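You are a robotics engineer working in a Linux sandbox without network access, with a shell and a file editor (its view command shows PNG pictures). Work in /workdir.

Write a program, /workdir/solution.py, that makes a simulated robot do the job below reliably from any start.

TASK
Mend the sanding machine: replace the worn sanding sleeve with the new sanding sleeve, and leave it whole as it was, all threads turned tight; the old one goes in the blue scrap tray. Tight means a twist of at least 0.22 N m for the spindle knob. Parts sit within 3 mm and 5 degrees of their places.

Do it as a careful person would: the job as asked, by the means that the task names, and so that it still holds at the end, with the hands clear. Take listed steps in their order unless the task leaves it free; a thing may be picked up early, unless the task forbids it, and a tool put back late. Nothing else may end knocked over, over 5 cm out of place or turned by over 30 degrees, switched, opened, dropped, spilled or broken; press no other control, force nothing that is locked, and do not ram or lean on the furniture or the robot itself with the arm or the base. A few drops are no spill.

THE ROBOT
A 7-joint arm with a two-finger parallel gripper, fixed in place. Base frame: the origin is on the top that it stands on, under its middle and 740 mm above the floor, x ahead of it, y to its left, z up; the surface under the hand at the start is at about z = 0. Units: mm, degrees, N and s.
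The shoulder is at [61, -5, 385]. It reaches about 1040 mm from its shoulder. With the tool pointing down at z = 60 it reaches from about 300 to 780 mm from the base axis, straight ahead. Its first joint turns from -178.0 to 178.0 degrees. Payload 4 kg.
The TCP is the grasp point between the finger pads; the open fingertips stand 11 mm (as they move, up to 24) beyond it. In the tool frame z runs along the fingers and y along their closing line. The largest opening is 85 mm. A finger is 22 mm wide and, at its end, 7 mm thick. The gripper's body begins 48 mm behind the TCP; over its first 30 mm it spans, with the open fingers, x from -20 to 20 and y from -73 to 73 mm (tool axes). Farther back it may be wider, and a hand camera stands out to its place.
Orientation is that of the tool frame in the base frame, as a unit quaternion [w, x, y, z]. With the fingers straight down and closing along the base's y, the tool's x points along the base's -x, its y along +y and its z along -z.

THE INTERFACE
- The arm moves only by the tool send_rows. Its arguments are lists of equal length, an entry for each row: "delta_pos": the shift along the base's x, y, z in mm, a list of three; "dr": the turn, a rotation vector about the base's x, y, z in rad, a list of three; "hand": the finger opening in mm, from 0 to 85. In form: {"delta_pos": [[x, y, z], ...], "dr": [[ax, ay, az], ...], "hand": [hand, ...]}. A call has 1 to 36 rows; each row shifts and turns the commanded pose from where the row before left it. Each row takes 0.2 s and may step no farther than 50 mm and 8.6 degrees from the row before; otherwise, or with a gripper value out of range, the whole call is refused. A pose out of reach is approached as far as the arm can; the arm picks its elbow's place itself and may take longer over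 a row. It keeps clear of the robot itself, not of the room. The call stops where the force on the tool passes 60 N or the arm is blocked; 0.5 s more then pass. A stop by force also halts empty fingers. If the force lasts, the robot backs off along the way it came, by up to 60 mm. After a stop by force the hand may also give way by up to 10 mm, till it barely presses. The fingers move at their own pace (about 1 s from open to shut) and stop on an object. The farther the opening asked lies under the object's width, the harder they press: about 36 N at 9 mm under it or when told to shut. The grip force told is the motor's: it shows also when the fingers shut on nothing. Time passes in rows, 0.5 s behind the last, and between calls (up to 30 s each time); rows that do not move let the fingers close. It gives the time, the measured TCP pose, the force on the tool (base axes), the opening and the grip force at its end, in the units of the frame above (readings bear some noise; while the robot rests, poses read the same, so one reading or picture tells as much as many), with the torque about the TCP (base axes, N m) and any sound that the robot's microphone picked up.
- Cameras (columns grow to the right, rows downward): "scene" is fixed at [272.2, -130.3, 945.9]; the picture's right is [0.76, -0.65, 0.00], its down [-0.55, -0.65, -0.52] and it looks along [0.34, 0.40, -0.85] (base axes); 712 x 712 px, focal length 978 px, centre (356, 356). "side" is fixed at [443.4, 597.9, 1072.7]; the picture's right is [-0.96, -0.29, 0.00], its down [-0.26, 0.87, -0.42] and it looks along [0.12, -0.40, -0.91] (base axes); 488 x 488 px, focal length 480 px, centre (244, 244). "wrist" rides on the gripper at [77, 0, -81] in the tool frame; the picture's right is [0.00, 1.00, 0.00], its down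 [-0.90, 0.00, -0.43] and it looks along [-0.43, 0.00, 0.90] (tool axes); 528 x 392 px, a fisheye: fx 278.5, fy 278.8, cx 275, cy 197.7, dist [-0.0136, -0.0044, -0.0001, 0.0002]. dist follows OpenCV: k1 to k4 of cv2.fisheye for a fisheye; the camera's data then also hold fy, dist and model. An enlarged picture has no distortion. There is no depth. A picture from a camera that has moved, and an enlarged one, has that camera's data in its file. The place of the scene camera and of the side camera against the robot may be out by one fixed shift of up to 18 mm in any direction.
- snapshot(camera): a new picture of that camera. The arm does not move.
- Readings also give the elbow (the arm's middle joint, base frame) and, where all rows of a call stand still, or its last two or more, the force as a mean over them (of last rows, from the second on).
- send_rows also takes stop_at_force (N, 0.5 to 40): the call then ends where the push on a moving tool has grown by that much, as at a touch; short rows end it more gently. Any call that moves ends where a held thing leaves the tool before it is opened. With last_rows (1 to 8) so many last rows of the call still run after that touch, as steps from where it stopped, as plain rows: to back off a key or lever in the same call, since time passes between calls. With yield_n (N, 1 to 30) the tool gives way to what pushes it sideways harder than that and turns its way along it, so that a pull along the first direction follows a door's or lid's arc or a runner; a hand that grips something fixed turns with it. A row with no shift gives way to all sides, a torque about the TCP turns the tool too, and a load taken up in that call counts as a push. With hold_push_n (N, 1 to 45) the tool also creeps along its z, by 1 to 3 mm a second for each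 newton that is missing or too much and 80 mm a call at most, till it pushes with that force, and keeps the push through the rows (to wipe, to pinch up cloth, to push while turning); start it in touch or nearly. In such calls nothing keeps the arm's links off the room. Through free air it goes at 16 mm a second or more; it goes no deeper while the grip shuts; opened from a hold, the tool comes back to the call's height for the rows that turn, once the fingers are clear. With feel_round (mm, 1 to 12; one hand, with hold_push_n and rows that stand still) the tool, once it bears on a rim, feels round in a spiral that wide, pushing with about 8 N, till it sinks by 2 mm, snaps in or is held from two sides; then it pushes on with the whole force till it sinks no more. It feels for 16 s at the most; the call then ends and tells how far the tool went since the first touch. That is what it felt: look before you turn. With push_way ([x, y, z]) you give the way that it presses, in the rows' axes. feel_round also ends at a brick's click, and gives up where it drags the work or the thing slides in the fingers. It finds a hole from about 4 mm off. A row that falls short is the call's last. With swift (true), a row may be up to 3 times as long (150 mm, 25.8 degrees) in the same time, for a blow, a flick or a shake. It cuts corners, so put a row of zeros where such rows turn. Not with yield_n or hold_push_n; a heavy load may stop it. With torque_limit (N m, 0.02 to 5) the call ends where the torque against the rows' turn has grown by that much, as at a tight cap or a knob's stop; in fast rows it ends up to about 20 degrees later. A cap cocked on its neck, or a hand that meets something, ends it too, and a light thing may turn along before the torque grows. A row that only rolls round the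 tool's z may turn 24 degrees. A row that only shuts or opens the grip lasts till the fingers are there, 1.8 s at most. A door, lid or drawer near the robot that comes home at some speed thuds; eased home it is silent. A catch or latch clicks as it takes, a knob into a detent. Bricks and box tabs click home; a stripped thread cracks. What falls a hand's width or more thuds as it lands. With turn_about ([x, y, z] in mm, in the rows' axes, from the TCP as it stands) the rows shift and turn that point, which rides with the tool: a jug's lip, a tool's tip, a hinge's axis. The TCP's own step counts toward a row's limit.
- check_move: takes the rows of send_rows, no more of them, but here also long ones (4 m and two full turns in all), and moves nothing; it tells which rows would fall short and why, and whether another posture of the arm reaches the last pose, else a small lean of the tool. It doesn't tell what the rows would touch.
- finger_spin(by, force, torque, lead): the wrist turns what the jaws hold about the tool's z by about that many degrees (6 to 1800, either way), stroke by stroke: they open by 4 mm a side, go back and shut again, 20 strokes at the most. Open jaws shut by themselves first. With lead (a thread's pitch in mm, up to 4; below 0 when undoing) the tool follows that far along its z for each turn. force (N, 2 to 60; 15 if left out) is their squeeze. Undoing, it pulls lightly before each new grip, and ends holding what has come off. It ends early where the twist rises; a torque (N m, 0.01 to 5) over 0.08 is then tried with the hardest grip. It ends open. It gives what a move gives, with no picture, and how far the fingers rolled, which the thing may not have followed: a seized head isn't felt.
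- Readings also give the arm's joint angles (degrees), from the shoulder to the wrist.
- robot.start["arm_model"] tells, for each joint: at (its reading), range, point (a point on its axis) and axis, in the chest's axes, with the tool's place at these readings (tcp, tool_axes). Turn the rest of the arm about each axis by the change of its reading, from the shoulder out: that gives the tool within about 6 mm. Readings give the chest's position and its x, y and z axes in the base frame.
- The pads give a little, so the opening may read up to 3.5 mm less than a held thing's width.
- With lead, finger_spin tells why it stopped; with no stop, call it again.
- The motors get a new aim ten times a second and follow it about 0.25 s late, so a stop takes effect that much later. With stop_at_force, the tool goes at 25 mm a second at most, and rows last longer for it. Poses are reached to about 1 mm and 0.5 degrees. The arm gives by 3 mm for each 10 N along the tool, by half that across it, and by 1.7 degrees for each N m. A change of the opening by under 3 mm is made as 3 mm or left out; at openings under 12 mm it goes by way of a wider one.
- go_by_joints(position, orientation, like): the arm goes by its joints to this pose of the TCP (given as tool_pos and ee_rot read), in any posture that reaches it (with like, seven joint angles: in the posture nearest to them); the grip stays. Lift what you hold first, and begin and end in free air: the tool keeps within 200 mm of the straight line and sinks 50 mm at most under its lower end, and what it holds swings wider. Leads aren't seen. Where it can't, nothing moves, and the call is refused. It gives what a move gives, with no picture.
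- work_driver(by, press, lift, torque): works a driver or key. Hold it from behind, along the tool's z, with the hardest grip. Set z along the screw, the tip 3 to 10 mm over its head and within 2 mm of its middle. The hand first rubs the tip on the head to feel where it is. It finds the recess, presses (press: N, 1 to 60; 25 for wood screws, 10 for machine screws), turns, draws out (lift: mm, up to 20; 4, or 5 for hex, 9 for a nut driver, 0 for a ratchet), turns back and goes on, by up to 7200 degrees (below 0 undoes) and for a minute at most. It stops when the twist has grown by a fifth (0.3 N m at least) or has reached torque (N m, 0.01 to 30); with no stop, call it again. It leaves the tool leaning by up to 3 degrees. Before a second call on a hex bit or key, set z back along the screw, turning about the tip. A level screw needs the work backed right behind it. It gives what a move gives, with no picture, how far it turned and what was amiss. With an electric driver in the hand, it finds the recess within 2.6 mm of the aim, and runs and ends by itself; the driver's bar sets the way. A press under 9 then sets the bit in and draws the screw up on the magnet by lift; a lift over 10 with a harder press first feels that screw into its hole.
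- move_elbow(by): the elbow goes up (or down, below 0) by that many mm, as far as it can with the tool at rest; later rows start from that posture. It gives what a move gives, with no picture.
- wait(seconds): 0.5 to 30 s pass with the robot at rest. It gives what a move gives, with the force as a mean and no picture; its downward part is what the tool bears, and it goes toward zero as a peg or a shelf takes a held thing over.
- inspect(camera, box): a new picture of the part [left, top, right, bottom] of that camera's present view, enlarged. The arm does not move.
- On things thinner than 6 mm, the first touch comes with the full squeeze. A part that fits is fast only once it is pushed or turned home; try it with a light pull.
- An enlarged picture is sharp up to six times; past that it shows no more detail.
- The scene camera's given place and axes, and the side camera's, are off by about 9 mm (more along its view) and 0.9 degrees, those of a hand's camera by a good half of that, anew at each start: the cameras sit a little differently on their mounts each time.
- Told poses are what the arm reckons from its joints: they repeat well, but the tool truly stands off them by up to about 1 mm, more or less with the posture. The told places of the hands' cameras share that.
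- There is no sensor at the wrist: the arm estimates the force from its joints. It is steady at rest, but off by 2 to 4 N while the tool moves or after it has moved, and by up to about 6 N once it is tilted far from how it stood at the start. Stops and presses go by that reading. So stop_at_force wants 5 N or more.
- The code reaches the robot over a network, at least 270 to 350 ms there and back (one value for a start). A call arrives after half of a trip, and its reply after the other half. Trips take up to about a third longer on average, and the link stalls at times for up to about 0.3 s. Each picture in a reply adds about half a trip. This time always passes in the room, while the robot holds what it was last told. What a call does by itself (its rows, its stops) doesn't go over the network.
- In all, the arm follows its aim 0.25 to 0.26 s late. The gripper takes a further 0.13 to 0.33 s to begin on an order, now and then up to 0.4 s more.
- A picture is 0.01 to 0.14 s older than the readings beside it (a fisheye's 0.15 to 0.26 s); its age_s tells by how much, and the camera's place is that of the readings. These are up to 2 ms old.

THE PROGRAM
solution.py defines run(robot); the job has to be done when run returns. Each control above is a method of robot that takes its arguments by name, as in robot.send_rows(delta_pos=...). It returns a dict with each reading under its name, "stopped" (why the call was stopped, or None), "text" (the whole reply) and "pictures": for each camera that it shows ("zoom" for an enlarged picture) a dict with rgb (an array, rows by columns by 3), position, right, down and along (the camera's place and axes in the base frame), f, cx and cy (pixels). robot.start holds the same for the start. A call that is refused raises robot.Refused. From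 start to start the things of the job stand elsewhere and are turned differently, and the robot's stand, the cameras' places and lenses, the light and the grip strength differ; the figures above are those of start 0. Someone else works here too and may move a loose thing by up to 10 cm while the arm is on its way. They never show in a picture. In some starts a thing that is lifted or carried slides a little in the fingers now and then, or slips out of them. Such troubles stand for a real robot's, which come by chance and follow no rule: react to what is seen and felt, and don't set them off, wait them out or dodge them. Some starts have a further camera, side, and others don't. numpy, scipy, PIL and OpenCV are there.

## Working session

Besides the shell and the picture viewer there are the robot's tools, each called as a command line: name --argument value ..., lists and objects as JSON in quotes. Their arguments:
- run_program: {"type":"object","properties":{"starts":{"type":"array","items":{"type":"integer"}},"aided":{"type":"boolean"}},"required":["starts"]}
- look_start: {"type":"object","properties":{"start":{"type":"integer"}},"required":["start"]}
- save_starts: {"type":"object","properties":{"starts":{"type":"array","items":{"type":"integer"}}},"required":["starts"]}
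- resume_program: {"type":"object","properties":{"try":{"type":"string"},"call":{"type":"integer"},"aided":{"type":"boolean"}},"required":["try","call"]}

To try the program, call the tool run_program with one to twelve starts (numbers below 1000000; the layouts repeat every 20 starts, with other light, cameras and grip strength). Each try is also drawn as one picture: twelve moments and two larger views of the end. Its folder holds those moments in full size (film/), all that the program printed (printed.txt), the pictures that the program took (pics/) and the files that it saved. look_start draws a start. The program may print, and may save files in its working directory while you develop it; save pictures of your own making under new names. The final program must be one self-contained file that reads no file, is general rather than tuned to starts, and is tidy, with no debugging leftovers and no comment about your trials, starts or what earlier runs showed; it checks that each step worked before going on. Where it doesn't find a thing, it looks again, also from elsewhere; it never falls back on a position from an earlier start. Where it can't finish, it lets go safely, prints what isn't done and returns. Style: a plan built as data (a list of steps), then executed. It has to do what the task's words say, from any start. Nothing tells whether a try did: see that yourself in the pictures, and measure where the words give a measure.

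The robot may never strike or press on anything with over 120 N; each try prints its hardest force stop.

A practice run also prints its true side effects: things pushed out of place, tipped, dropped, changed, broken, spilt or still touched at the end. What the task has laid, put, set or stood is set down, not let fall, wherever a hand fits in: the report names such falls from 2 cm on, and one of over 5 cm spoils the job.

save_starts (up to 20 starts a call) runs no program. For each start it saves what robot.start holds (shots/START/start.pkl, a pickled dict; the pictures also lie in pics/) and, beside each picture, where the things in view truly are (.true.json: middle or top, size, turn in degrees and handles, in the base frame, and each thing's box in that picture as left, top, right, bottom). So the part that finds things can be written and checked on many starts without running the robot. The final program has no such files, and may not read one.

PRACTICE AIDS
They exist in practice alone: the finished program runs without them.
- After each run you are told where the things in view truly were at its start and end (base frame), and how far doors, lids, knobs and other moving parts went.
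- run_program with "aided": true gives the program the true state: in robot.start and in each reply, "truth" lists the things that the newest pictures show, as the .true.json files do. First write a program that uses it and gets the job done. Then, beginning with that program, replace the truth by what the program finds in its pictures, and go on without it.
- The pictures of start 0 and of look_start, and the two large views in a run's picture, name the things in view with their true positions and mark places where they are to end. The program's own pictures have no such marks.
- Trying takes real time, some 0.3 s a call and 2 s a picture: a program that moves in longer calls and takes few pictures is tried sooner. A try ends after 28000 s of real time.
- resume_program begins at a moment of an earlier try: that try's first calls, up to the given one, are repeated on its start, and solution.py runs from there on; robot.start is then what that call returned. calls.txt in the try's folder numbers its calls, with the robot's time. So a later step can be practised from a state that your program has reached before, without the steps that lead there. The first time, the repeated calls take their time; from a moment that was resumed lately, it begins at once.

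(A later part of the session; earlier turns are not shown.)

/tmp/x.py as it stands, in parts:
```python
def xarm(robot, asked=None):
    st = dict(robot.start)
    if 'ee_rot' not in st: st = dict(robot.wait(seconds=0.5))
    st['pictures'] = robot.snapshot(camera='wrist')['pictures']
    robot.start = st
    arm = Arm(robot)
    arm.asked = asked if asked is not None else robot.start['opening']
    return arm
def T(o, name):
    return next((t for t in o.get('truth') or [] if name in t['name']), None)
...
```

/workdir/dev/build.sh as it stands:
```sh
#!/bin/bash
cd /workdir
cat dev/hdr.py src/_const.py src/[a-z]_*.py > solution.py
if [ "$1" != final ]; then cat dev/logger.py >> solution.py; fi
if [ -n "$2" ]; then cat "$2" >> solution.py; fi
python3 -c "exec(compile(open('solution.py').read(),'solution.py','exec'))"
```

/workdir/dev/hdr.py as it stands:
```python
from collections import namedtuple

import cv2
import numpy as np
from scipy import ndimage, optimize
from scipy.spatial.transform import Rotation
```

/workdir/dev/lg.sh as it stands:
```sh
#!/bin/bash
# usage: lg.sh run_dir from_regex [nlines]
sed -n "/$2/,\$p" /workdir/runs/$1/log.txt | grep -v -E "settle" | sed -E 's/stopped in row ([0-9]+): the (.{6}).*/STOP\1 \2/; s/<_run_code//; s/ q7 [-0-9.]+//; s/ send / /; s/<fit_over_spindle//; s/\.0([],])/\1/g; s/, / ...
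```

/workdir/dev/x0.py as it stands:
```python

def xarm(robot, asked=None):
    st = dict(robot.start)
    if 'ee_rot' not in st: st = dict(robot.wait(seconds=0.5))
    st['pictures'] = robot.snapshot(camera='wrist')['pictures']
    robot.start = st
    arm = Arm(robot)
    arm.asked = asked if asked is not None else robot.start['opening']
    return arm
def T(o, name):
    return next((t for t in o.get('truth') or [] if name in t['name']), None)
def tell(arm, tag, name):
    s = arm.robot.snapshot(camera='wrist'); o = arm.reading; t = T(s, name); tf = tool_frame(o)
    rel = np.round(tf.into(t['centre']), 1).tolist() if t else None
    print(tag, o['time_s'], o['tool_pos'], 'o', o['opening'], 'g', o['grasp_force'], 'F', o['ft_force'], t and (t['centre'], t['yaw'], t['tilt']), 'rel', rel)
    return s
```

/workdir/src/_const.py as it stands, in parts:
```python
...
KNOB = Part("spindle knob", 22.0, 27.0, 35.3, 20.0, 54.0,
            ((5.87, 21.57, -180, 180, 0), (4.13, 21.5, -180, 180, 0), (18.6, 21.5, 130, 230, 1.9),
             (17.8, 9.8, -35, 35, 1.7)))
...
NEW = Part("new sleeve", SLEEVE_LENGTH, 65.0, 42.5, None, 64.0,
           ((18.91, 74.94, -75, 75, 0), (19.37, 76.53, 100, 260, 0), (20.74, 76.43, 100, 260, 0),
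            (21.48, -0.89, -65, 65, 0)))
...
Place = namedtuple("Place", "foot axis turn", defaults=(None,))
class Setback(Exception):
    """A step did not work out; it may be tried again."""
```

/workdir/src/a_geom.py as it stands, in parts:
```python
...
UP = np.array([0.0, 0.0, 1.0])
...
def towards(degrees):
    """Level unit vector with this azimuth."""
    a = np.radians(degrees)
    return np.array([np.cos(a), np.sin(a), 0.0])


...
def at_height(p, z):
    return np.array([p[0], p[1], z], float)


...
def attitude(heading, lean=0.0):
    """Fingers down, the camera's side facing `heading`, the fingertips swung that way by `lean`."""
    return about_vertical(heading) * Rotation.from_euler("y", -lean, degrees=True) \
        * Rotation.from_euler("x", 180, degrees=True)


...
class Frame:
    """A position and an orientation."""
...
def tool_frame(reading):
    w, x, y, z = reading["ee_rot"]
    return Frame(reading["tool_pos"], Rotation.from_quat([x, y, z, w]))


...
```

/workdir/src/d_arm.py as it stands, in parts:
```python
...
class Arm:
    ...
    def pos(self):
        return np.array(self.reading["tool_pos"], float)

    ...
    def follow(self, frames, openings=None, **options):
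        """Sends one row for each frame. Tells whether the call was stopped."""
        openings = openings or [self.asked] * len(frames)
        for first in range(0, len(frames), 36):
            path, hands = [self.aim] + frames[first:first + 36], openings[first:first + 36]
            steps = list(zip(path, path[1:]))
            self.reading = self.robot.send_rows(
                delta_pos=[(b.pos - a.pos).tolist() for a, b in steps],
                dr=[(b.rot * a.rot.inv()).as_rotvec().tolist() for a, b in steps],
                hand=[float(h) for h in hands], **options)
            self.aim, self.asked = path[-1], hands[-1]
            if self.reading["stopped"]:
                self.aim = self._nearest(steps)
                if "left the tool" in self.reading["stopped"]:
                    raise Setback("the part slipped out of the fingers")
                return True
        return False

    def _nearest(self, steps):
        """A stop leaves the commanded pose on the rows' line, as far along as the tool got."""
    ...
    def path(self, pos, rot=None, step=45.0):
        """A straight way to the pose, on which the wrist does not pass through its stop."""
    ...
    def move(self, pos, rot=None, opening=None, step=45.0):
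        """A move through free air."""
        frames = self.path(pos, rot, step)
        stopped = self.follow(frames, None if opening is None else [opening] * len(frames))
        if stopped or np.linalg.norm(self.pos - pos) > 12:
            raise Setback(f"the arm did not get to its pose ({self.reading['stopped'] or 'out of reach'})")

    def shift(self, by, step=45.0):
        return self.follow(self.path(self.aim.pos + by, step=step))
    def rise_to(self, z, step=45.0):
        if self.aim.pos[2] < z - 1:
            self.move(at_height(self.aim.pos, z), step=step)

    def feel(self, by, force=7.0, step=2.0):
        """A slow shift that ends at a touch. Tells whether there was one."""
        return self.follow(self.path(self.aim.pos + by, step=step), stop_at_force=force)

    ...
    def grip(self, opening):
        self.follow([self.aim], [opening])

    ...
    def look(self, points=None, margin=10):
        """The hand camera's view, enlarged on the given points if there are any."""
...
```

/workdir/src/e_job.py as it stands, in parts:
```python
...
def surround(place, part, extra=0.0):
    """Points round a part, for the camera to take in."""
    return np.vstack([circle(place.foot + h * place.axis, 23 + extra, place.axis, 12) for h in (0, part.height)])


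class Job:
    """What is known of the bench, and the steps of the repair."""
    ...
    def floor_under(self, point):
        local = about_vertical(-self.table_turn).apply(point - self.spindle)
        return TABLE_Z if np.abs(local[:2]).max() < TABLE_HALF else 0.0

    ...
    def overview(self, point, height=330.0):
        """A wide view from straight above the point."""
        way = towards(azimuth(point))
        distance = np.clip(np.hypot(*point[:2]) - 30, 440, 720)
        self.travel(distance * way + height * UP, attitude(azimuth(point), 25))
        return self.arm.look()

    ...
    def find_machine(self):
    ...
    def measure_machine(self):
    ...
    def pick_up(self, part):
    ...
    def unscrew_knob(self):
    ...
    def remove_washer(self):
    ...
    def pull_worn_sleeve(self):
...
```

```bash
cd /workdir && cat > dev/offs.py <<'E'
import sys,re
for d in sys.argv[1:]:
    out=[]; 
    for l in open(d+'/log.txt'):
        m=re.match(r'(\d+) send (\w+)',l)
        if m: n,name,stop=m.group(1),m.group(2)[:4],'*' if 'stopped' in l else ''
        m=re.match(r'\s+d \[(.*?)\] \[(.*?)\]',l)
        if m and name not in('regr','unsc'): out.append(f"{n}{name}{stop}({m.group(1).replace(' ','')})")
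    print(d,' '.join(out))
E
python3 dev/offs.py runs/022_start62 runs/022_start66 | cut -c1-2600
```

```text
runs/022_start62 3move(-0.3,0.3,-0.2) 5move(-0.4,0.4,0.8) 7move(-0.1,-0.8,0.5) 9move(-0.7,0.2,0.8) 11move(-0.1,0.5,0.5) 13move(0.0,0.7,0.2) 14feel(-0.4,0.2,0.1) 16grip(-0.1,0.2,0.6) 32move(-0.7,0.5,2.4) 33move(-0.6,0.2,2.3) 34move(-1.4,1.3,2.7) 35move(-1.1,0.5,2.2) 36feel*(-0.9,1.4,0.0) 37grip(-0.9,1.4,0.0) 38move(-1.3,1.9,-0.4) 40move(-1.5,2.0,-0.3) 41move(-1.5,2.0,0.7) 43feel(-1.1,1.6,-0.4) 44grip(-1.1,1.6,-0.2) 45move(-1.0,1.2,0.3) 46move(-0.9,1.9,-0.2) 47move(-1.0,1.7,-0.2) 48move(-0.2,1.1,0.4) 49feel*(-1.0,1.3,0.0) 50grip(-1.0,1.2,0.0) 51move(-1.2,1.8,-0.2) 53move(-0.8,1.6,0.4) 54move(-1.9,1.3,-0.6) 55move(-1.7,1.2,-0.5) 56move(-1.5,1.1,0.7) 57feel(-1.5,1.7,-0.6) 58grip(-1.6,1.5,-0.3) 59move(-1.9,1.4,-0.6) 60move(-1.3,0.8,-1.2) 61move(-1.4,0.9,-1.0) 63move(-0.8,0.3,0.6) 64feel*(-1.2,0.7,0.0) 65grip(-1.2,0.7,-0.1) 66move(-1.2,1.4,-0.3) 68move(-1.7,1.9,0.3) 69move(-1.1,0.5,-0.4) 70move(-1.2,0.3,0.3) 72move(-1.5,1.1,0.8) 73move(-1.4,1.1,-0.2) 75move(-1.7,1.7,-0.1) 76move(-2.3,0.9,0.9) 78move(-1.8,0.8,0.3) 79feel(-2.6,0.7,-0.4) 81grip(-2.8,0.5,0.1) 82move(-2.3,0.8,0.2) 83move(-1.7,0.4,-0.7) 84move(-1.9,0.4,-0.3) 87move(-2.4,1.3,-0.1) 88feel*(-1.5,0.8,0.0) 89grip(-2.3,0.4,0.0) 90move(-1.8,0.9,-0.9) 92move(-1.8,1.3,-1.0) 93move(-2.0,1.2,0.2) 95move(-1.2,1.4,0.1) 96feel(-1.6,0.8,-0.2) 98grip(-1.6,0.7,0.3) 99move(-1.1,0.7,-0.6) 100move(-0.8,1.2,-1.1) 101move(-1.5,0.5,-0.8) 104move(-1.9,1.0,-0.1) 105feel*(-0.7,0.7,0.0) 106grip(-1.5,0.4,-0.3) 107move(-1.7,1.1,-0.3) 109move(-1.7,0.9,-0.2) 110move(-1.4,0.7,-0.4) 112move(-1.1,1.0,-0.6) 113feel(-1.9,0.9,-0.6) 115grip(-1.9,0.9,-0.2) 116move(-2.3,1.4,-0.5) 117move(-2.5,1.6,-0.6) 118move(-2.8,2.2,-0.3) 121move(-2.4,1.9,-0.2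) 122feel*(-1.9,1.4,0.0) 123feel*(-0.8,0.2,0.0) 124star(-0.8,0.2,2.5) 125star*(-1.9,-1.1,2.5) 126star(-1.9,-1.1,-4.4) 127star(-1.9,-1.1,-0.0) 129tigh(-0.4,-1.8,2.4) 131tigh(-0.6,-1.2,2.7) 133tigh*(-2.2,-1.5,2.1) 134snug(-2.2,-1.4,2.1) 135snug(-2.2,-1.3,2.1) 136snug(-2.3,-1.3,2.1) 137snug(-2.3,-1.2,2.1) 138snug(-2.4,-1.1,2.0) 139snug(-2.4,-1.0,2.0) 140snug(-2.4,-1.0,2.0) 141snug(-2.3,-1.0,1.9) 142snug(-2.3,-0.9,1.9) 143grip(-1.8,-2.0,1.8) 145tigh*(-0.2,-0.4,2.5) 146snug(-0.1,-0.5,2.5) 147snug(-0.1,-0.5,2.5) 148snug(-0.1,-0.6,2.5) 149snug(-0.1,-0.7,2.5) 150snug(-0.0,-0.8,2.5) 151snug(-0.0,-0.9,2.5) 152snug(-0.0,-0.9,2.4) 153snug(-0.1,-1.1,2.3) 154snug(-0.2,-1.2,2.3) 155snug(-0.2,-1.2,2.3) 156grip(-0.3,-0.1,2.6) 158tigh(-1.4,-0.1,2.4) 160tigh(-1.2,-0.5,3.1) 162tigh*(-0.9,-0.7,2.1) 163snug(-0.9,-0.7,2.1) 164snug(-0.9,-0.7,2.1) 165snug(-0.9,-0.8,2.0) 166snug(-0.9,-0.8,2.0) 167snug(-0.9,-0.8,2.0) 168snu
runs/022_start66 3move(0.1,-1.0,-1.0) 5move(-0.0,0.2,0.7) 7move(0.4,-0.3,0.1) 9move(0.4,1.0,1.2) 11move(0.3,1.0,-0.1) 13move(0.6,0.9,0.6) 14feel(0.4,0.8,0.2) 16grip(-0.2,0.4,0.7) 32move(0.2,0.9,1.8) 33move(0.4,0.8,2.7) 34move(1.2,2.6,1.6) 35move(1.7,1.5,1.1) 36feel*(1.9,2.0,0.0) 37grip(1.8,2.0,-0.1) 38move(1.1,2.3,-0.8) 40move(1.1,2.1,-0.3) 41move(1.2,1.9,0.1) 43feel(1.4,1.8,-0.5) 44grip(1.3,1.3,-0.3) 45move(1.6,1.8,0.7) 46move(0.9,1.7,-0.4) 47move(0.9,1.6,-0.1) 48move(2.0,1.8,0.8) 49feel*(2.0,2.0,0.0) 50grip(2.1,1.1,-0.2) 51move(1.1,1.2,-1.1) 53move(1.7,1.2,-0.4) 54move(0.9,0.7,0.7) 55move(1.0,0.8,-0.4) 56move(1.0,1.3,0.7) 57feel(0.8,1.3,-0.3) 58grip(0.8,1.1,0.1) 59move(0.9,0.8,-0.7) 60move(1.6,0.1,0.5) 61move(1.2,0.6,0.3) 63move(1.4,0.5,0.1) 64feel*(1.7,0.9,0.0) 65grip(1.2,0.7,-0.1) 66move(0.8,-0.1,-0.2) 68move(1.1,1.4,-0.5) 69move(1.0,1.1,-0.5) 71move(0.8,1.2,-0.9) 73move(0.5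,0.9,0.0) 74move(0.6,0.3,-0.1) 76move(1.3,0.5,0.1) 77feel(0.8,0.6,-0.4) 79grip(0.8,0.7,0.1) 80move(1.0,0.8,-0.1) 81move(1.0,1.1,-0.8) 82move(1.0,0.5,-0.4) 85move(0.7,0.7,-1.0) 86feel*(0.3,0.9,0.0) 87feel*(0.2,0.6,0.0) 88grip(1.3,0.5,-0.4) 89move(0.6,0.5,-1.0) 91move(0.3,0.2,-1.2) 92move(0.4,-0.1,-0.5) 94move(0.7,-0.3,-0.8) 95feel(1.4,0.8,0.1) 97grip(1.4,0.6,0.0) 98move(1.1,0.2,-0.9) 99move(0.7,-0.1,-0.1) 100move(0.2,0.1,-0.4) 103move(0.2,0.4,-0.8) 104feel(-0.1,0.4,5.1) 105grip(-0.1,0.3,5.0) 106move(-0.1,0.7,-0.9) 108move(0.8,0.8,-0.7) 109move(0.3,0.8,0.0) 111move(0.8,0.9,0.2) 112feel(0.7,0.4,-0.1) 114grip(0.6,0.4,-0.1) 115move(-0.1,0.5,0.0) 116move(1.8,0.3,0.2) 117move(1.6,0.2,-0.2) 120move(1.4,0.7,-0.2) 121feel*(0.6,0.8,0.0) 122feel*(0.6,0.6,0.0) 123move(1.3,1.2,0.5) 124move(1.4,0.4,-0.5) 127move(1.7,0.9,-0.4) 128feel*(1.2,0.6,0.0) 129feel*(1.2,0.6,0.1) 130move(1.7,0.6,0.2) 131move(1.4,0.5,0.1) 134move(1.1,1.2,0.0) 135feel*(0.6,0.7,0.0) 136feel*(0.7,0.7,0.1) 137move(1.1,0.7,-0.4) 138move(1.4,0.5,-0.4) 141move(1.0,0.8,-0.6) 142feel*(0.9,0.8,0.0) 143feel*(0.9,0.8,0.1) 144move(0.6,1.4,0.2) 145move(1.3,0.0,-0.3) 148move(1.3,0.8,0.2) 149feel*(0.6,0.5,0.0) 150feel*(0.6,0.4,0.0) 151move(1.6,0.4,0.3) 152move(1.6,1.0,-0.5) 155move(1.3,0.6,-0.3) 156feel*(0.6,0.5,0.0) 157feel*(0.6,0.5,0.0) 158move(1.1,0.5,0.2) 159move(1.5,0.2,-0.7) 162move(1.3,-0.0,-0.5) 163feel*(0.7,0.2,0.0) 164feel*(0.8,0.2,0.0) 165move(0.6,0.4,-0.1) 166move(1.3,1.0,-0.4) 169move(1.1,0.6,-0.6) 170feel*(0.5,0.3,0.0) 171feel*(0.5,0.4,0.0) 172move(1.0,1.0,0.0) 173move(1.1,1.1,-0.2) 176move(1.3,0.4,0.0) 177feel*(1.0,0.6,0.0) 178feel*(1.0,0.6,0.0) 179move(0.5,0.5,0.2) 180move(0.8,0.1,-0.4) 183move(0.9,0.1,0.2) 184feel*(0.8,0.5
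```

```bash
cd /workdir && sed -i 's/grep -v -E "settle"/grep -v -E "^      d "/' dev/lg.sh; dev/lg.sh 022_start66 "^102 " 50 | cut -c1-140; dev/lg.sh 021_start60 "^9[5-9] " 26 | cut -c1-140
```

```text
102 insp look<line_up<fit_washer
    = line_up [[664.89,198.06,84],16.58]
103 move<centre_at<fit_washer t254.5 [666.4,198.7,222.2] sw-0 F[0.1,-0.2,-0.3] M0.36 o25.6 g32.1
      T clamping washer [666,198,199] yaw -84.0 tilt 0 rel [-0.7,0.5,23.2]
104 feel<lower_to t257.1 [666.1,198.7,192.9] sw-0 F[-2.4,-3,6.4] M0.42 o25.2 g31.9
      T rubber drum [665,198,125] yaw -136.0 tilt 0
      T clamping washer [665,198,170] yaw -85.0 tilt 0 rel [-1.4,0.4,22.9]
    = lower_to -0.09
105 grip<let_go<fit_washer t259.1 [666.1,198.6,192.8] sw-0 F[0.9,-2.7,-1.5] M0.17 o46.4 g0.2
      T rubber drum [664,198,125] yaw -136.0 tilt 0
106 move<let_go<fit_washer t260.3 [666.1,199,234.1] sw-0 F[0.3,-2.5,-0.8] M0.11 o46.4 g0.1
107 insp look<look_at<fit_washer
    = find_washer [[665.16,197.35,164],0.84]
    = spot [[665.16,197.35,164],[0,0,1],None]
    = best_attitude [287,0]
108 move<travel<pick_up<start_knob t263.9 [690.2,126.3,232.3] sw-84 F[-0.4,-1.3,-2.3] M0.17 o54.4 g0.0
109 move<travel<pick_up<start_knob t265.3 [689.7,126.3,161] sw-84 F[0.1,0.1,-1.4] M0.07 o54.4 g0.1
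110 insp look<look_at<pick_up<start_knob
    = spot [[689.2,125.14,84],[0,0,1],47]
111 move<pick_up<start_knob t267.0 [690,126,136.2] sw-83 F[-0.8,-1.1,-0.4] M0.16 o54.4 g0.1
112 feel<pick_up<start_knob t268.8 [689.9,125.5,110.9] sw-83 F[0,-1.1,-0.2] M0.2 o54.4 g0.0
113 insp look<look_at<pick_up<start_knob
    = spot [[689.28,125.19,84],[0,0,1],50.5]
114 grip<close_on<pick_up<start_knob t270.9 [689.8,125.5,110.9] sw-83 F[-0.2,-1.2,-0.2] M0.18 o35.2 g32.2
      T spindle knob [690,125,95] yaw 167.0 tilt 0 rel [0.5,-0,15.9]
115 move<rise_to<travel<line_up t272.3 [689.1,125.6,239.9] sw-83 F[-1.2,-0.2,-1.4] M0.05 o35.2 g31.9
      T spindle knob [689,125,224] yaw 167.0 tilt 0 rel [0.5,0.3,15.9]
116 move<travel<line_up t278.9 [666.9,198.2,240.1] sw150 F[0,-1,-1.4] M0.05 o35.2 g31.5
      T spindle knob [667,198,229] yaw 46.0 tilt 0 rel [-0.2,-0.2,11.1]
117 move<travel<line_up t279.9 [666.7,198.1,230.7] sw150 F[1.6,0,-1.4] M0.1 o35.2 g31.7
      T spindle knob [666,198,220] yaw 46.0 tilt 0 rel [0.6,-0.3,10.7]
118 insp look<measure_hold<line_up<start_knob
    = fit_held [[[-0.21,-0.12,22.27],[-0,-0,-1],None],0.82]
    = measure_hold True hand [[-0.21,-0.12,22.27],[-0,-0,-1],None]
119 insp look<line_up<start_knob
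      T spindle knob [666,198,219] yaw 46.0 tilt 0 rel [0.6,-0.3,11.7]
    = line_up [[664.74,197.87,84],166.58]
120 move<centre_at<start_knob t282.5 [666,198.7,215.1] sw150 F[0.1,-0.9,0.3] M0.22 o35.2 g31.3
      T spindle knob [666,198,204] yaw 46.0 tilt 0 rel [-0.2,-0.7,11.1]
121 feel<lower_to<start_knob t284.5 [665.2,198.8,210.9] sw150 F[-0.4,-1,0.1] M0.21 o35.2 g31.4 STOP6 force 
      T spindle knob [666,198,200] yaw 46.0 tilt 0 rel [-1,-0.6,10.9]
122 feel<lower_to<start_knob t286.1 [665.2,198.6,210.8] sw150 F[-0.3,-1.6,-0.3] M0.2 o35.2 g31.8 STOP4 force 
      T spindle knob [665,198,200] yaw 46.0 tilt 0 rel [0,-0.6,10.8]
    = lower_to 4.53
123 move<start_knob t287.3 [665.9,199.2,231.3] sw149 F[0.5,-0.1,-0.7] M-0.06 o35.2 g31.8
      T spindle knob [666,199,220] yaw 46.0 tilt 0 rel [-0.2,-0.2,11.3]
124 move<travel<line_up t288.3 [666.2,198.5,225.8] sw150 F[0.5,-1.9,-1.1] M0.16 o35.2 g31.8
      T spindle knob [666,198,215] yaw 46.0 tilt 0 rel [0,-0.5,10.8]
125 insp look<measure_hold<line_up<start_knob
    = fit_held [[[-0.21,-0.02,22.26],[-0,-0.01,-1],None],0.85]
95 insp look<line_up<fit_new_sleeve
    = line_up [[594.44,127.41,84],12.13]
96 move<centre_at<fit_new_sleeve t245.4 [595.8,129.3,236.7] sw-0 F[0.8,0.8,1] M0.07 o42.0 g15.4
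      T new sanding sleeve [596,129,210] yaw 115.0 tilt 0 rel [-3.3,0.3,26.5]
97 feel<lower_to<fit_new_sleeve t247.4 [596.2,128.7,225.8] sw-0 F[2.3,0.3,-0.9] M0.07 o42.0 g15.9 STOP5 force 
      T new sanding sleeve [596,128,199] yaw 114.0 tilt 5 rel [-3.8,0.6,26.5]
98 feel<lower_to<fit_new_sleeve t249.9 [595.9,128.9,203.7] sw-0 F[1.7,1.5,-1.6] M0.01 o42.0 g15.5 STOP8 force 
      T rubber drum [594,127,127] yaw -133.0 tilt 1
      T new sanding sleeve [596,128,177] yaw 114.0 tilt 4 rel [-3.5,0.9,26.5]
99 feel<lower_to<fit_new_sleeve t251.8 [596,128.6,198.8] sw-0 F[0.3,1,1.6] M-0.1 o42.0 g16.2 STOP4 force 
      T rubber drum [594,127,125] yaw -133.0 tilt 1
      T new sanding sleeve [596,128,172] yaw 114.0 tilt 4 rel [-3.7,0.5,26.5]
    = lower_to 47.85
100 move<fit_new_sleeve t254.2 [595.3,129,270.2] sw-0 F[1.3,0.3,-2.6] M0.01 o42.0 g15.2
      T rubber drum [594,127,125] yaw -133.0 tilt 0
      T new sanding sleeve [595,128,243] yaw 114.0 tilt 4 rel [-4,0.9,26.9]
101 move<travel<line_up t255.3 [595.3,129,269.7] sw-0 F[1.3,0.2,-2.6] M0.03 o42.0 g16.0
102 insp look<measure_hold<line_up
    = fit_held [[[-11.24,0.53,63.12],[0.2,-0,-0.98],None],0.75]
    = measure_hold True hand [[-11.24,0.53,63.12],[0.2,-0,-0.98],None]
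103 insp look<line_up<fit_new_sleeve
    = line_up [[594.48,127.36,84],12.13]
104 move<centre_at<fit_new_sleeve t258.8 [594,129.3,235.4] sw-0 F[0.5,2.1,0.7] M0.08 o42.0 g15.7
      T new sanding sleeve [596,129,209] yaw 114.0 tilt 1 rel [-3.3,0.6,26.3]
105 feel<lower_to<fit_new_sleeve t262.6 [593.7,128.3,183.5] sw-0 F[-0.7,-2,0.8] M0.02 o42.0 g15.7 STOP15 force 
      T rubber drum [594,127,125] yaw -134.0 tilt 1
```

```bash
cd /workdir && dev/lg.sh 021_start60 "line_up<fit_washer" 16 | cut -c1-130; dev/lg.sh 021_start69 "let_go<fit_new" 14 | cut -c1-150; ls runs/021_start62/pics | head -40 | tr '\n' ' '
```

```text
000_scene.json 000_scene.png 000_side.json 000_side.png 000_wrist.json 000_wrist.png 003_wrist.json 003_wrist.png 005_wrist.json 005_wrist.png 008_zoom.json 008_zoom.png 010_zoom.json 010_zoom.png 013_zoom.json 013_zoom.png 015_zoom.json 015_zoom.png 019_zoom.json 019_zoom.png 059_zoom.json 059_zoom.png 062_zoom.json 062_zoom.png 074_zoom.json 074_zoom.png 086_wrist.json 086_wrist.png 092_wrist.json 092_wrist.png 096_zoom.json 096_zoom.png 100_zoom.json 100_zoom.png 105_zoom.json 105_zoom.png 106_zoom.json 106_zoom.png 115_zoom.json 115_zoom.png 
```

```bash
cd /workdir && dev/lg.sh 021_start60 "close_on<pick_up<fit_washer" 1 >/dev/null; grep -n "lower_to [0-9-]" runs/021_start60/log.txt | tr '\n' ' '; echo; dev/lg.sh 021_start60 "^12[0-9] .*close_on" 24 | cut -c1-130; echo; grep -B12 -m1 '^!!' runs/021_start69/log.txt | sed -E 's/ q7 [-0-9.]+//' | cut -c1-200
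```

```text
64:    = lower_to 0.68 87:    = lower_to 0.1 114:    = lower_to 0.21 151:    = lower_to 56.84 170:    = lower_to 75.53 190:    = lower_to 47.85 208:    = lower_to 0.51 242:    = lower_to 9.2 257:    = lower_to 9.5 272:    = lower_to 9.4 287:    = lower_to 9.62 305:    = lower_to 9.71 320:    = lower_to 9.61 334:    = lower_to 9.73 349:    = lower_to 9.53 

      T clamping washer [559.0, 156.0, 90.0] yaw -48.0 tilt 0
    = find_washer [[610.17, 251.41, 84.0], 0.09]
    = spot None
111 send move<rise_to<travel<overview<search t280.6 [611.9, 239.8, 232.9] sw29 F[-1.3, -0.2, -2.2] M0.02 o46.3 g0.0
112 send move<travel<overview<search<pick_up t283.0 [583.3, 228.9, 330.1] sw0 F[0.0, 0.9, 0.6] M-0.05 o46.3 g0.0
113 snap look<overview<search<pick_up<fit_over_spindle<fit_washer
    = find_washer [[629.43, 140.56, 84.0], 0.8]
    = spot [[629.43, 140.56, 84.0], [0.0, 0.0, 1.0], None]
    = best_attitude [np.int64(60), 0]
114 send move<travel<pick_up<fit_over_spindle<fit_washer t286.9 [630.7, 141.4, 232.9] sw48 F[-0.2, 0.5, -0.3] M0.09 o46.3 g0.1
115 send move<travel<pick_up<fit_over_spindle<fit_washer t288.3 [625.6, 147.1, 176.0] sw48 F[-19.3, 4.3, 21.6] M0.16 o54.5 g17.1
      T rubber drum [629.0, 163.0, 125.0] yaw -132.0 tilt 1
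!! fit the clamping washer: the arm did not get to its pose (out of reach)
```

```bash
cd /workdir && cat dev/x0.py > /tmp/x.py && cat >> /tmp/x.py <<'E'
def run(robot):
    arm = xarm(robot, 10)
    name = 'washer' if arm.opening < 30 else 'knob'
    arm.asked = 10 if name == 'washer' else 20
    t = T(robot.snapshot(camera='wrist'), name); z0 = arm.pos[2]
    base = arm.pos - (np.array(t['centre']) - [665, 198, 0]) * [1, 1, 0]
    for off in ((1.8, 0, 0), (0, -2.8, 0), (-2.2, 2.2, 0)):
        arm.move(base + off); arm.move(base + off)
        arm.feel(-(36 if name == 'washer' else 12) * UP, 6, 3)
        print(off, 'touch', arm.pos - base)
        r = robot.send_rows(delta_pos=[[0, 0, 0]] * 3, dr=[[0, 0, 0]] * 3, hand=[arm.asked] * 3, hold_push_n=8, feel_round=4)
        arm.reading = r
        print('  ', r['time_s'], np.round(arm.pos - base, 1), r['ft_force'], r['stopped'], [l for l in r['text'].split('\n') if not l.startswith(('chest', 'elbow', 'joint', 'ee_rot', 'tool_pos', 'ft_force', 'grasp_force', 'opening', 'time_s', 'moment', 'mean force'))], T(r, name)['centre'])
        arm.aim = Frame(arm.pos, arm.aim.rot)
        arm.follow(arm.path(at_height(arm.pos, z0), step=8))
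        print('   up', np.round(arm.pos - arm.aim.pos, 1))
E
dev/build.sh final /tmp/x.py
```

```text
(no output)
```

resume_program --try "022_start66" --call 103 --aided true

```text
start 66: the program ran to its end; ended at 304 s after 17 calls; force stops 0; side effects: bobbin washer is still touched; picture: runs/023_start66/film.png
truly, at the start (base frame, mm): new sanding sleeve middle [581.0, 10.0, 38.0], turned 0.0 degrees; clamping washer middle [665.0, 198.0, 170.0], turned -135.0 degrees; spindle knob middle [665.0, 198.0, 187.0], turned -135.0 degrees; worn sanding sleeve middle [665.0, 198.0, 124.0], turned -135.0 degrees; bobbin scrap top [732.0, 447.0, 4.0], turned -147.0 degrees
truly, at the end (base frame, mm): rubber drum middle [665.0, 198.0, 125.0], turned -139.0 degrees; new sanding sleeve middle [665.0, 198.0, 124.0], turned 16.0 degrees; clamping washer middle [664.0, 198.0, 200.0], turned -90.0 degrees; spindle knob middle [689.0, 125.0, 95.0], turned 166.0 degrees; worn sanding sleeve middle [732.0, 451.0, 42.0], turned -120.0 degrees; bobbin scrap top [732.0, 448.0, 4.0], turned -147.0 degrees; sanding machine leaflet middle [960.0, 213.0, 133.0], turned -123.0 degrees; blue scrap tray middle [732.0, 448.0, 18.0], turned -147.0 degrees; walnut cross rail middle [435.0, 11.0, 9.0], turned -45.0 degrees; long maple rail middle [396.0, -50.0, 9.0], turned -45.0 degrees
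(1.8, 0, 0) touch [  0.8   0.2 -28.6]
   267.8 [  0.   -0.4 -29.7] [1.7, 0.5, 0.0] stopped in row 3: it sank and bears again, or is held from two sides; the commanded pose is now the measured one ['the tool went since the first touch: [-0.7, -0.7, -0.6]', 'stopped in row 3: it sank and bears again, or is held from two sides; the commanded pose is now the measured one'] [665.0, 197.0, 170.0]
   up [-0.7  0.2  0.3]
(0, -2.8, 0) touch [  0.   -0.7 -29.7]
   292.2 [  0.2   0.7 -30.1] [1.9, -1.8, 7.1] None ['the tool went since the first touch: [0.3, 1.2, -0.4]'] [664.0, 198.0, 170.0]
   up [-2.3  1.8 -5.5]
(-2.2, 2.2, 0) touch [-2.7  3.8 -4.7]
   301.9 [  0.4   0.6 -30.2] [1.4, -1.3, 1.3] stopped in row 3: it sank and bears again, or is held from two sides; the commanded pose is now the measured one ['the tool went since the first touch: [3.0, -2.5, -25.2]', 'stopped in row 3: it sank and bears again, or is held from two sides; the commanded pose is now the measured one'] [664.0, 198.0, 170.0]
   up [ 0.2  0.  -0.2]
```

resume_program --try "022_start66" --call 120 --aided true

```text
start 66: the program ran to its end; ended at 349 s after 17 calls; force stops 0; side effects: bobbin knob is still touched; picture: runs/024_start66/film.png
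truly, at the start (base frame, mm): new sanding sleeve middle [581.0, 10.0, 38.0], turned 0.0 degrees; clamping washer middle [665.0, 198.0, 170.0], turned -135.0 degrees; spindle knob middle [665.0, 198.0, 187.0], turned -135.0 degrees; worn sanding sleeve middle [665.0, 198.0, 124.0], turned -135.0 degrees; bobbin scrap top [732.0, 447.0, 4.0], turned -147.0 degrees
truly, at the end (base frame, mm): rubber drum middle [664.0, 198.0, 125.0], turned -136.0 degrees; new sanding sleeve middle [665.0, 198.0, 124.0], turned 16.0 degrees; clamping washer middle [665.0, 198.0, 170.0], turned -85.0 degrees; spindle knob middle [665.0, 198.0, 194.0], turned 41.0 degrees; worn sanding sleeve middle [732.0, 451.0, 42.0], turned -120.0 degrees; bobbin scrap top [732.0, 448.0, 4.0], turned -147.0 degrees; sanding machine leaflet middle [960.0, 213.0, 133.0], turned -123.0 degrees; blue scrap tray middle [732.0, 448.0, 18.0], turned -147.0 degrees; walnut cross rail middle [435.0, 11.0, 9.0], turned -45.0 degrees; long maple rail middle [396.0, -50.0, 9.0], turned -45.0 degrees
(1.8, 0, 0) touch [-0.5  0.  -4.4]
   304.3 [-0.9  0.  -4.6] [11.3, -11.9, 8.0] None ['the tool went since the first touch: [-0.4, 0.0, -0.2]'] [665.0, 198.0, 194.0]
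   up [ 0.   0.  -4.6]
(0, -2.8, 0) touch [-1.   0.  -4.6]
   326.1 [-0.9 -0.2 -5.2] [-6.6, -2.1, 9.0] None ['the tool went since the first touch: [0.0, 0.0, -0.5]'] [665.0, 198.0, 194.0]
   up [ 0.   0.  -5.2]
(-2.2, 2.2, 0) touch [-0.9 -0.1 -5.2]
   348.0 [-0.9 -0.1 -5.7] [-5.2, -4.4, 11.7] None ['the tool went since the first touch: [-0.1, 0.0, -0.5]'] [665.0, 198.0, 194.0]
   up [ 0.   0.  -5.7]
```

```bash
cd /workdir && cat dev/x0.py > /tmp/x.py && cat >> /tmp/x.py <<'E'
def extra(r): return [l[:60] for l in r['text'].split('\n') if l.startswith(('the tool', 'stopped', 'heard'))]
def run(robot):
    arm = xarm(robot, 20)
    name = 'knob'
    t = T(robot.snapshot(camera='wrist'), name); print(t['centre'], arm.pos)
    base = arm.pos - (np.array(t['centre']) - [665, 198, 206])
    for off in ((0, 3.2, 0), (1.8, 0, 0), (-2.2, 2.2, 0)):
        arm.move(base + off); arm.move(base + off)
        arm.feel(-14 * UP, 6, 2)
        print(off, 'touch', arm.pos - base)
        r = robot.send_rows(delta_pos=[[0, 0, 0]] * 3, dr=[[0, 0, 0]] * 3, hand=[arm.asked] * 3, hold_push_n=8, feel_round=4)
        arm.reading = r
        print('  ', r['time_s'], np.round(arm.pos - base, 1), r['ft_force'], extra(r), T(r, name)['centre'], T(r, name)['tilt'])
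        arm.aim = Frame(arm.pos, arm.aim.rot)
        arm.follow(arm.path(at_height(arm.pos, base[2]), step=4), stop_at_force=10)
        print('   up', np.round(arm.pos - base, 1))
        if arm.pos[2] < base[2] - 3: break
E
dev/build.sh final /tmp/x.py
```

```text
(no output)
```

resume_program --try "022_start66" --call 117 --aided true

```text
start 66: the program ran to its end; ended at 293 s after 7 calls; force stops 0; side effects: bobbin knob is still touched; picture: runs/025_start66/film.png
truly, at the start (base frame, mm): new sanding sleeve middle [581.0, 10.0, 38.0], turned 0.0 degrees; clamping washer middle [665.0, 198.0, 170.0], turned -135.0 degrees; spindle knob middle [665.0, 198.0, 187.0], turned -135.0 degrees; worn sanding sleeve middle [665.0, 198.0, 124.0], turned -135.0 degrees; bobbin scrap top [732.0, 447.0, 4.0], turned -147.0 degrees
truly, at the end (base frame, mm): rubber drum middle [664.0, 198.0, 125.0], turned -136.0 degrees; new sanding sleeve middle [665.0, 198.0, 124.0], turned 16.0 degrees; clamping washer middle [665.0, 198.0, 170.0], turned -85.0 degrees; spindle knob middle [665.0, 198.0, 194.0], turned 46.0 degrees; worn sanding sleeve middle [732.0, 451.0, 42.0], turned -120.0 degrees; bobbin scrap top [732.0, 448.0, 4.0], turned -147.0 degrees; sanding machine leaflet middle [960.0, 213.0, 133.0], turned -123.0 degrees; blue scrap tray middle [732.0, 448.0, 18.0], turned -147.0 degrees; walnut cross rail middle [435.0, 11.0, 9.0], turned -45.0 degrees; long maple rail middle [396.0, -50.0, 9.0], turned -45.0 degrees
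[667.0, 198.0, 215.0] [666.6 198.4 231. ]
(0, 3.2, 0) touch [-0.1  3.3 -5.1]
   291.0 [  0.   -0.5 -11.8] [0.1, -0.4, 0.1] ['the tool went since the first touch: [0.1, -3.6, -6.6]', 'stopped in row 3: it sank and bears again, or is held from t'] [665.0, 198.0, 194.0] 0
   up [  0.1  -0.5 -11.9]
```

```bash
cd /workdir && cat dev/x0.py > /tmp/x.py && cat >> /tmp/x.py <<'E'
def extra(r): return [l[:70] for l in r['text'].split('\n') if l.startswith(('the tool', 'stopped', 'heard'))]
def run(robot):
    arm = xarm(robot, 37)
    name = 'new sand'
    for off in ((0, 2.8, 0), (2.8, 0, 0), (-2.8, 0, 0), (-2, -2, 0)):
        t = T(robot.snapshot(camera='wrist'), name); print(t['centre'], t['tilt'], arm.pos)
        base = arm.aim.pos - (np.array(t['centre']) - [665, 198, 208])
        arm.move(base + off); arm.move(base + off)
        arm.feel(-14 * UP, 5, 1.5); t = T(arm.reading, name)
        print(off, 'touch', np.round(arm.pos - base, 1), t['centre'], t['tilt'])
        r = robot.send_rows(delta_pos=[[0, 0, 0]] * 3, dr=[[0, 0, 0]] * 3, hand=[arm.asked] * 3, hold_push_n=6, feel_round=4)
        arm.reading = r
        print('  ', r['time_s'], np.round(arm.pos - base, 1), r['ft_force'], extra(r), T(r, name)['centre'], T(r, name)['tilt'])
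        arm.aim = Frame(arm.pos, arm.aim.rot)
        arm.follow(arm.path(at_height(arm.pos, base[2]), step=4))
E
dev/build.sh final /tmp/x.py
```

```text
(no output)
```

resume_program --try "022_start66" --call 85 --aided true

```text
start 66: the program ran to its end; ended at 304 s after 25 calls; force stops 0; side effects: bobbin sleeve is still touched; picture: runs/026_start66/film.png
truly, at the start (base frame, mm): new sanding sleeve middle [581.0, 10.0, 38.0], turned 0.0 degrees; clamping washer middle [665.0, 198.0, 170.0], turned -135.0 degrees; spindle knob middle [665.0, 198.0, 187.0], turned -135.0 degrees; worn sanding sleeve middle [665.0, 198.0, 124.0], turned -135.0 degrees; bobbin scrap top [732.0, 447.0, 4.0], turned -147.0 degrees
truly, at the end (base frame, mm): rubber drum middle [665.0, 198.0, 125.0], turned -140.0 degrees; new sanding sleeve middle [664.0, 197.0, 208.0], turned 17.0 degrees; clamping washer middle [644.0, 274.0, 90.0], turned -40.0 degrees; spindle knob middle [689.0, 125.0, 95.0], turned 166.0 degrees; worn sanding sleeve middle [732.0, 451.0, 42.0], turned -120.0 degrees; bobbin scrap top [732.0, 448.0, 4.0], turned -147.0 degrees; sanding machine leaflet middle [960.0, 213.0, 133.0], turned -123.0 degrees; blue scrap tray middle [732.0, 448.0, 18.0], turned -147.0 degrees; walnut cross rail middle [435.0, 11.0, 9.0], turned -45.0 degrees; long maple rail middle [396.0, -50.0, 9.0], turned -45.0 degrees
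[666.0, 198.0, 209.0] 0 [667.  198.6 235.1]
(0, 2.8, 0) touch [ 1.2  3.5 -5. ] [666.0, 201.0, 202.0] 1
   241.0 [  0.    0.2 -82.6] [0.2, -0.9, -0.7] ['the tool went since the first touch: [-0.5, -2.6, -77.4]', 'stopped in row 3: it sank and bears again, or is held from two sides; '] [665.0, 198.0, 124.0] 1
[665.0, 198.0, 206.0] 1 [666.2 199.  233.4]
(2.8, 0, 0) touch [ 3.3  0.2 -8.9] [668.0, 198.0, 200.0] 3
   255.3 [  3.1   0.3 -30.4] [0.3, -1.4, -0.6] ['the tool went since the first touch: [-0.6, -0.3, -20.4]', 'stopped in row 3: it sank and bears again, or is held from two sides; '] [668.0, 198.0, 179.0] 5
[667.0, 199.0, 208.0] 5 [669.1 199.6 234.7]
(-2.8, 0, 0) touch [-2.5  0.  -5.6] [663.0, 197.0, 204.0] 5
   275.6 [ -2.    0.4 -81.8] [1.1, -1.3, -1.6] ['the tool went since the first touch: [0.3, 0.3, -76.1]'] [664.0, 198.0, 128.0] 1
[665.0, 198.0, 210.0] 1 [665.5 198.6 237.4]
(-2, -2, 0) touch [ -1.6  -0.7 -12.8] [663.0, 197.0, 195.0] 2
   298.7 [  0.7   1.  -78. ] [1.0, -0.3, 2.3] ['the tool went since the first touch: [2.3, 1.9, -43.3]'] [664.0, 198.0, 130.0] 1
```

```bash
cd /workdir && python3 dev/ev.py runs/021_* runs/022_* | grep -v "lower_to\|feel<" | sed 's/runs.//' | cut -c1-150 | tr '\n' '|' | sed 's/|02/\n02/g' | cut -c1-420; grep -h "T sanding machine leaflet\|leaflet" runs/021_*/log.txt | sort | uniq | cut -c1-110 | head -20
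```

```text
021_start60|
021_start61|
021_start62|
021_start63|
021_start64|  62 snap look<scrap_worn_sleeve<_run_code: worn sand slid [-2.8, -1.0, 2.0] tilt 0->0|  63 send move<scrap_worn_sleeve: worn sand slid [3.4, 1.2, -2.4] tilt 0->0
021_start65|  87 send move<travel<pick_up<fit_over_spindle<fit_was: clamping  moved [577.0, 205.0, 90.0] -> [590.0, 202.0, 90.0] tilt 0|  88 insp look<look_at<pick_up<fit_over_spindle<fit_wa: clamping  moved [590.0, 202.0, 90.0] -> [638.0, 190.0, 90.0] tilt 0|  89 send move<rise_to<travel<overview<search: clamping  moved [638.0, 190.0, 90.0] -> [644.0, 188.0, 90.0] tilt 0
021_start66|
021_start67|
021_start68|  70 send move<travel<pick_up<fit_over_spindle<fit_new: new sandi moved [103.0, -237.0, 38.0] -> [58.0, -195.0, 38.0] tilt 0
021_start69|  109 send move<travel<pick_up<fit_over_spindle<fit_wa: clamping  moved [611.0, 239.0, 90.0] -> [580.0, 190.0, 90.0] tilt 0|  110 insp look<look_at<pick_up<fit_over_spindle<fit_w: clamping  moved [580.0, 190.0, 90.0] -> [559.0, 156.0, 90.0] tilt 0
021_start70|  34 send move<travel<park<park_knob: spindle k slid [0.6, -0.2, -4.7] tilt 0->0|  108 send grip<close_on<pick_up<fit_over_spindle<fit_: clamping  slid [-1.8, -0.5, -1.7] tilt 0->0|  120 send move<travel<pick_up<start_knob: spindle k moved [366.0, -343.0, 95.0] -> [386.0, -341.0, 95.0] tilt 0|  121 insp look<look_at<pick_up<start_knob: spindle k moved [386.0, -341.0, 95.0] -> [433.0, -336.0, 95.0] tilt 0
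021_start71|  93 send move<rise_to<travel<line_up: q7 -2.7 stopped in row 3: the held thing left the tool; the commanded pose is now the meas
022_start62|  70 send move<travel<pick_up<fit_over_spindle: new sandi moved [18.0, -318.0, 38.0] -> [28.0, -379.0, 38.0] tilt 0
022_start66|  116 send move<travel<line_up: spindle k slid [-0.7, -0.5, -4.8] tilt 0->0|
      T sanding machine leaflet [107.0, -861.0, 133.0] [420.0, 193.0, 265.0] yaw 142.0 tilt 0
      T sanding machine leaflet [177.0, -880.0, 133.0] [420.0, 193.0, 265.0] yaw 133.0 tilt 0
      T sanding machine leaflet [39.0, -784.0, 133.0] [420.0, 193.0, 265.0] yaw 139.0 tilt 0
      T sanding machine leaflet [539.0, 582.0, 133.0] [420.0, 193.0, 265.0] yaw -80.0 tilt 0
      T sanding machine leaflet [544.0, 702.0, 133.0] [420.0, 193.0, 265.0] yaw -88.0 tilt 0
      T sanding machine leaflet [591.0, -497.0, 133.0] [420.0, 193.0, 265.0] yaw -178.0 tilt 0
      T sanding machine leaflet [744.0, 70.0, 133.0] [420.0, 193.0, 265.0] yaw -127.0 tilt 0
      T sanding machine leaflet [795.0, 112.0, 133.0] [420.0, 193.0, 265.0] yaw -134.0 tilt 0
      T sanding machine leaflet [901.0, 105.0, 133.0] [420.0, 193.0, 265.0] yaw -131.0 tilt 0
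      T sanding machine leaflet [905.0, 130.0, 133.0] [420.0, 193.0, 265.0] yaw -138.0 tilt 0
      T sanding machine leaflet [920.0, 145.0, 133.0] [420.0, 193.0, 265.0] yaw -128.0 tilt 0
      T sanding machine leaflet [960.0, 213.0, 133.0] [420.0, 193.0, 265.0] yaw -123.0 tilt 0
```

```bash
cd /workdir && python3 - <<'E'
p='src/d_arm.py'; s=open(p).read()
s=s.replace('''            if self.reading["stopped"]:
                self.aim = self._nearest(steps)
                if "left the tool" in self.reading["stopped"]:
''','''            if why := self.reading["stopped"]:
                self.aim = self._nearest(steps) if "row's line" in why else tool_frame(self.reading)
                if "left the tool" in why:
''')
s=s.replace('''            raise Setback(f"the arm did not get to its pose ({self.reading['stopped'] or 'out of reach'})")
''','''            raise Setback(f"the arm did not get to its pose ({self.reading['stopped'] or 'out of reach'})")
        self.aim = Frame((self.aim.pos + self.pos) / 2, self.aim.rot)
''')
open(p,'w').write(s)
E
cat > dev/xdrop.py <<'E'

import pickle
def run(robot):
    job = Job(robot); arm = job.arm
    seed = int(abs(robot.start['pictures']['scene']['position'][0]) * 1000); rng = np.random.default_rng(seed)
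    job.find_machine(); job.measure_machine()
    def drop(target, lean=0):
        part = job.held
        if lean:
            arm.rise_to(260); arm.move(at_height(target, 260), attitude(job.outward + rng.uniform(-60, 60), lean)); arm.move(at_height(target, job.floor_under(target) + rng.uniform(90, 150)))
            arm.grip(85); arm.rise_to(260)
        else:
            arm.rise_to(208 + part.grip + 5)
            fr = arm.path(at_height(target, arm.aim.pos[2]), step=25); k = rng.integers(0, len(fr))
            try: arm.follow(fr, [arm.asked if i < k else 85 for i in range(len(fr))])
            except Setback: pass
            arm.grip(85)
        job.held = None
    def spot(r): return job.spindle + r * towards(job.outward + rng.uniform(90, 270))
    tilted = rng.random() < 0.5
    job.unscrew_knob(); drop(spot(rng.choice([75, 190])) if tilted else spot(78), 65 * tilted)
    job.park = lambda side: None
    job.remove_washer(); drop(spot(rng.choice([75, 190])) if tilted else spot(78), 80 * tilted)
    job.pull_worn_sleeve(); drop(job.tray[0] * 0.6 + job.spindle * 0.4)
    try:
        job.pick_up(NEW); drop(job.spindle * 0.8 + 0.2 * arm.pos)
    except Setback as e: print(e)
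    out = dict(spindle=job.spindle, fix=(arm.fix.pos, arm.fix.rot.as_rotvec()), table_turn=job.table_turn, tray=job.tray, pics=[])
    truth = {}
    def keep(tag, r):
        p = r['pictures']; p = p.get('zoom') or p['wrist']; out['pics'].append((tag, dict(p)))
        for t in r.get('truth') or []: truth[t['name']] = t
    for k, (ahead, side) in enumerate(((0, 0), (-190, 0), (-30, 190), (-30, -190))):
        job.overview(job.spindle + ahead * towards(job.outward) + side * towards(job.outward + 90))
        keep(f'wide{k}', robot.snapshot(camera='wrist'))
        keep(f'zoom{k}', robot.inspect(camera='wrist', box=[145, 60, 405, 320]))
    for name, t in list(truth.items()):
        if any(w in name for w in ('knob', 'washer', 'sleeve')):
            c = np.array(t['centre']); print(name[:9], t['centre'], t['tilt'], end='; ')
            if c[2] < -5: continue
            try: job.overview(c, 300)
            except Setback: continue
            v = arm.look(surround(Place(c - 20 * UP, UP), KNOB._replace(height=40), 35)); out['pics'].append((name, dict(rgb=v.rgb.astype(np.uint8), position=v.told.pos, right=v.told.rot.apply([1,0,0]), down=v.told.rot.apply([0,1,0]), along=v.told.rot.apply(UP), f=v.focal[0], cx=v.middle[0]+.5, cy=v.middle[1]+.5)))
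    out['truth'] = truth; print('tilted', tilted)
    pickle.dump(out, open('drops.pkl', 'wb'))
E
dev/build.sh final dev/xdrop.py
```

```text
(no output)
```

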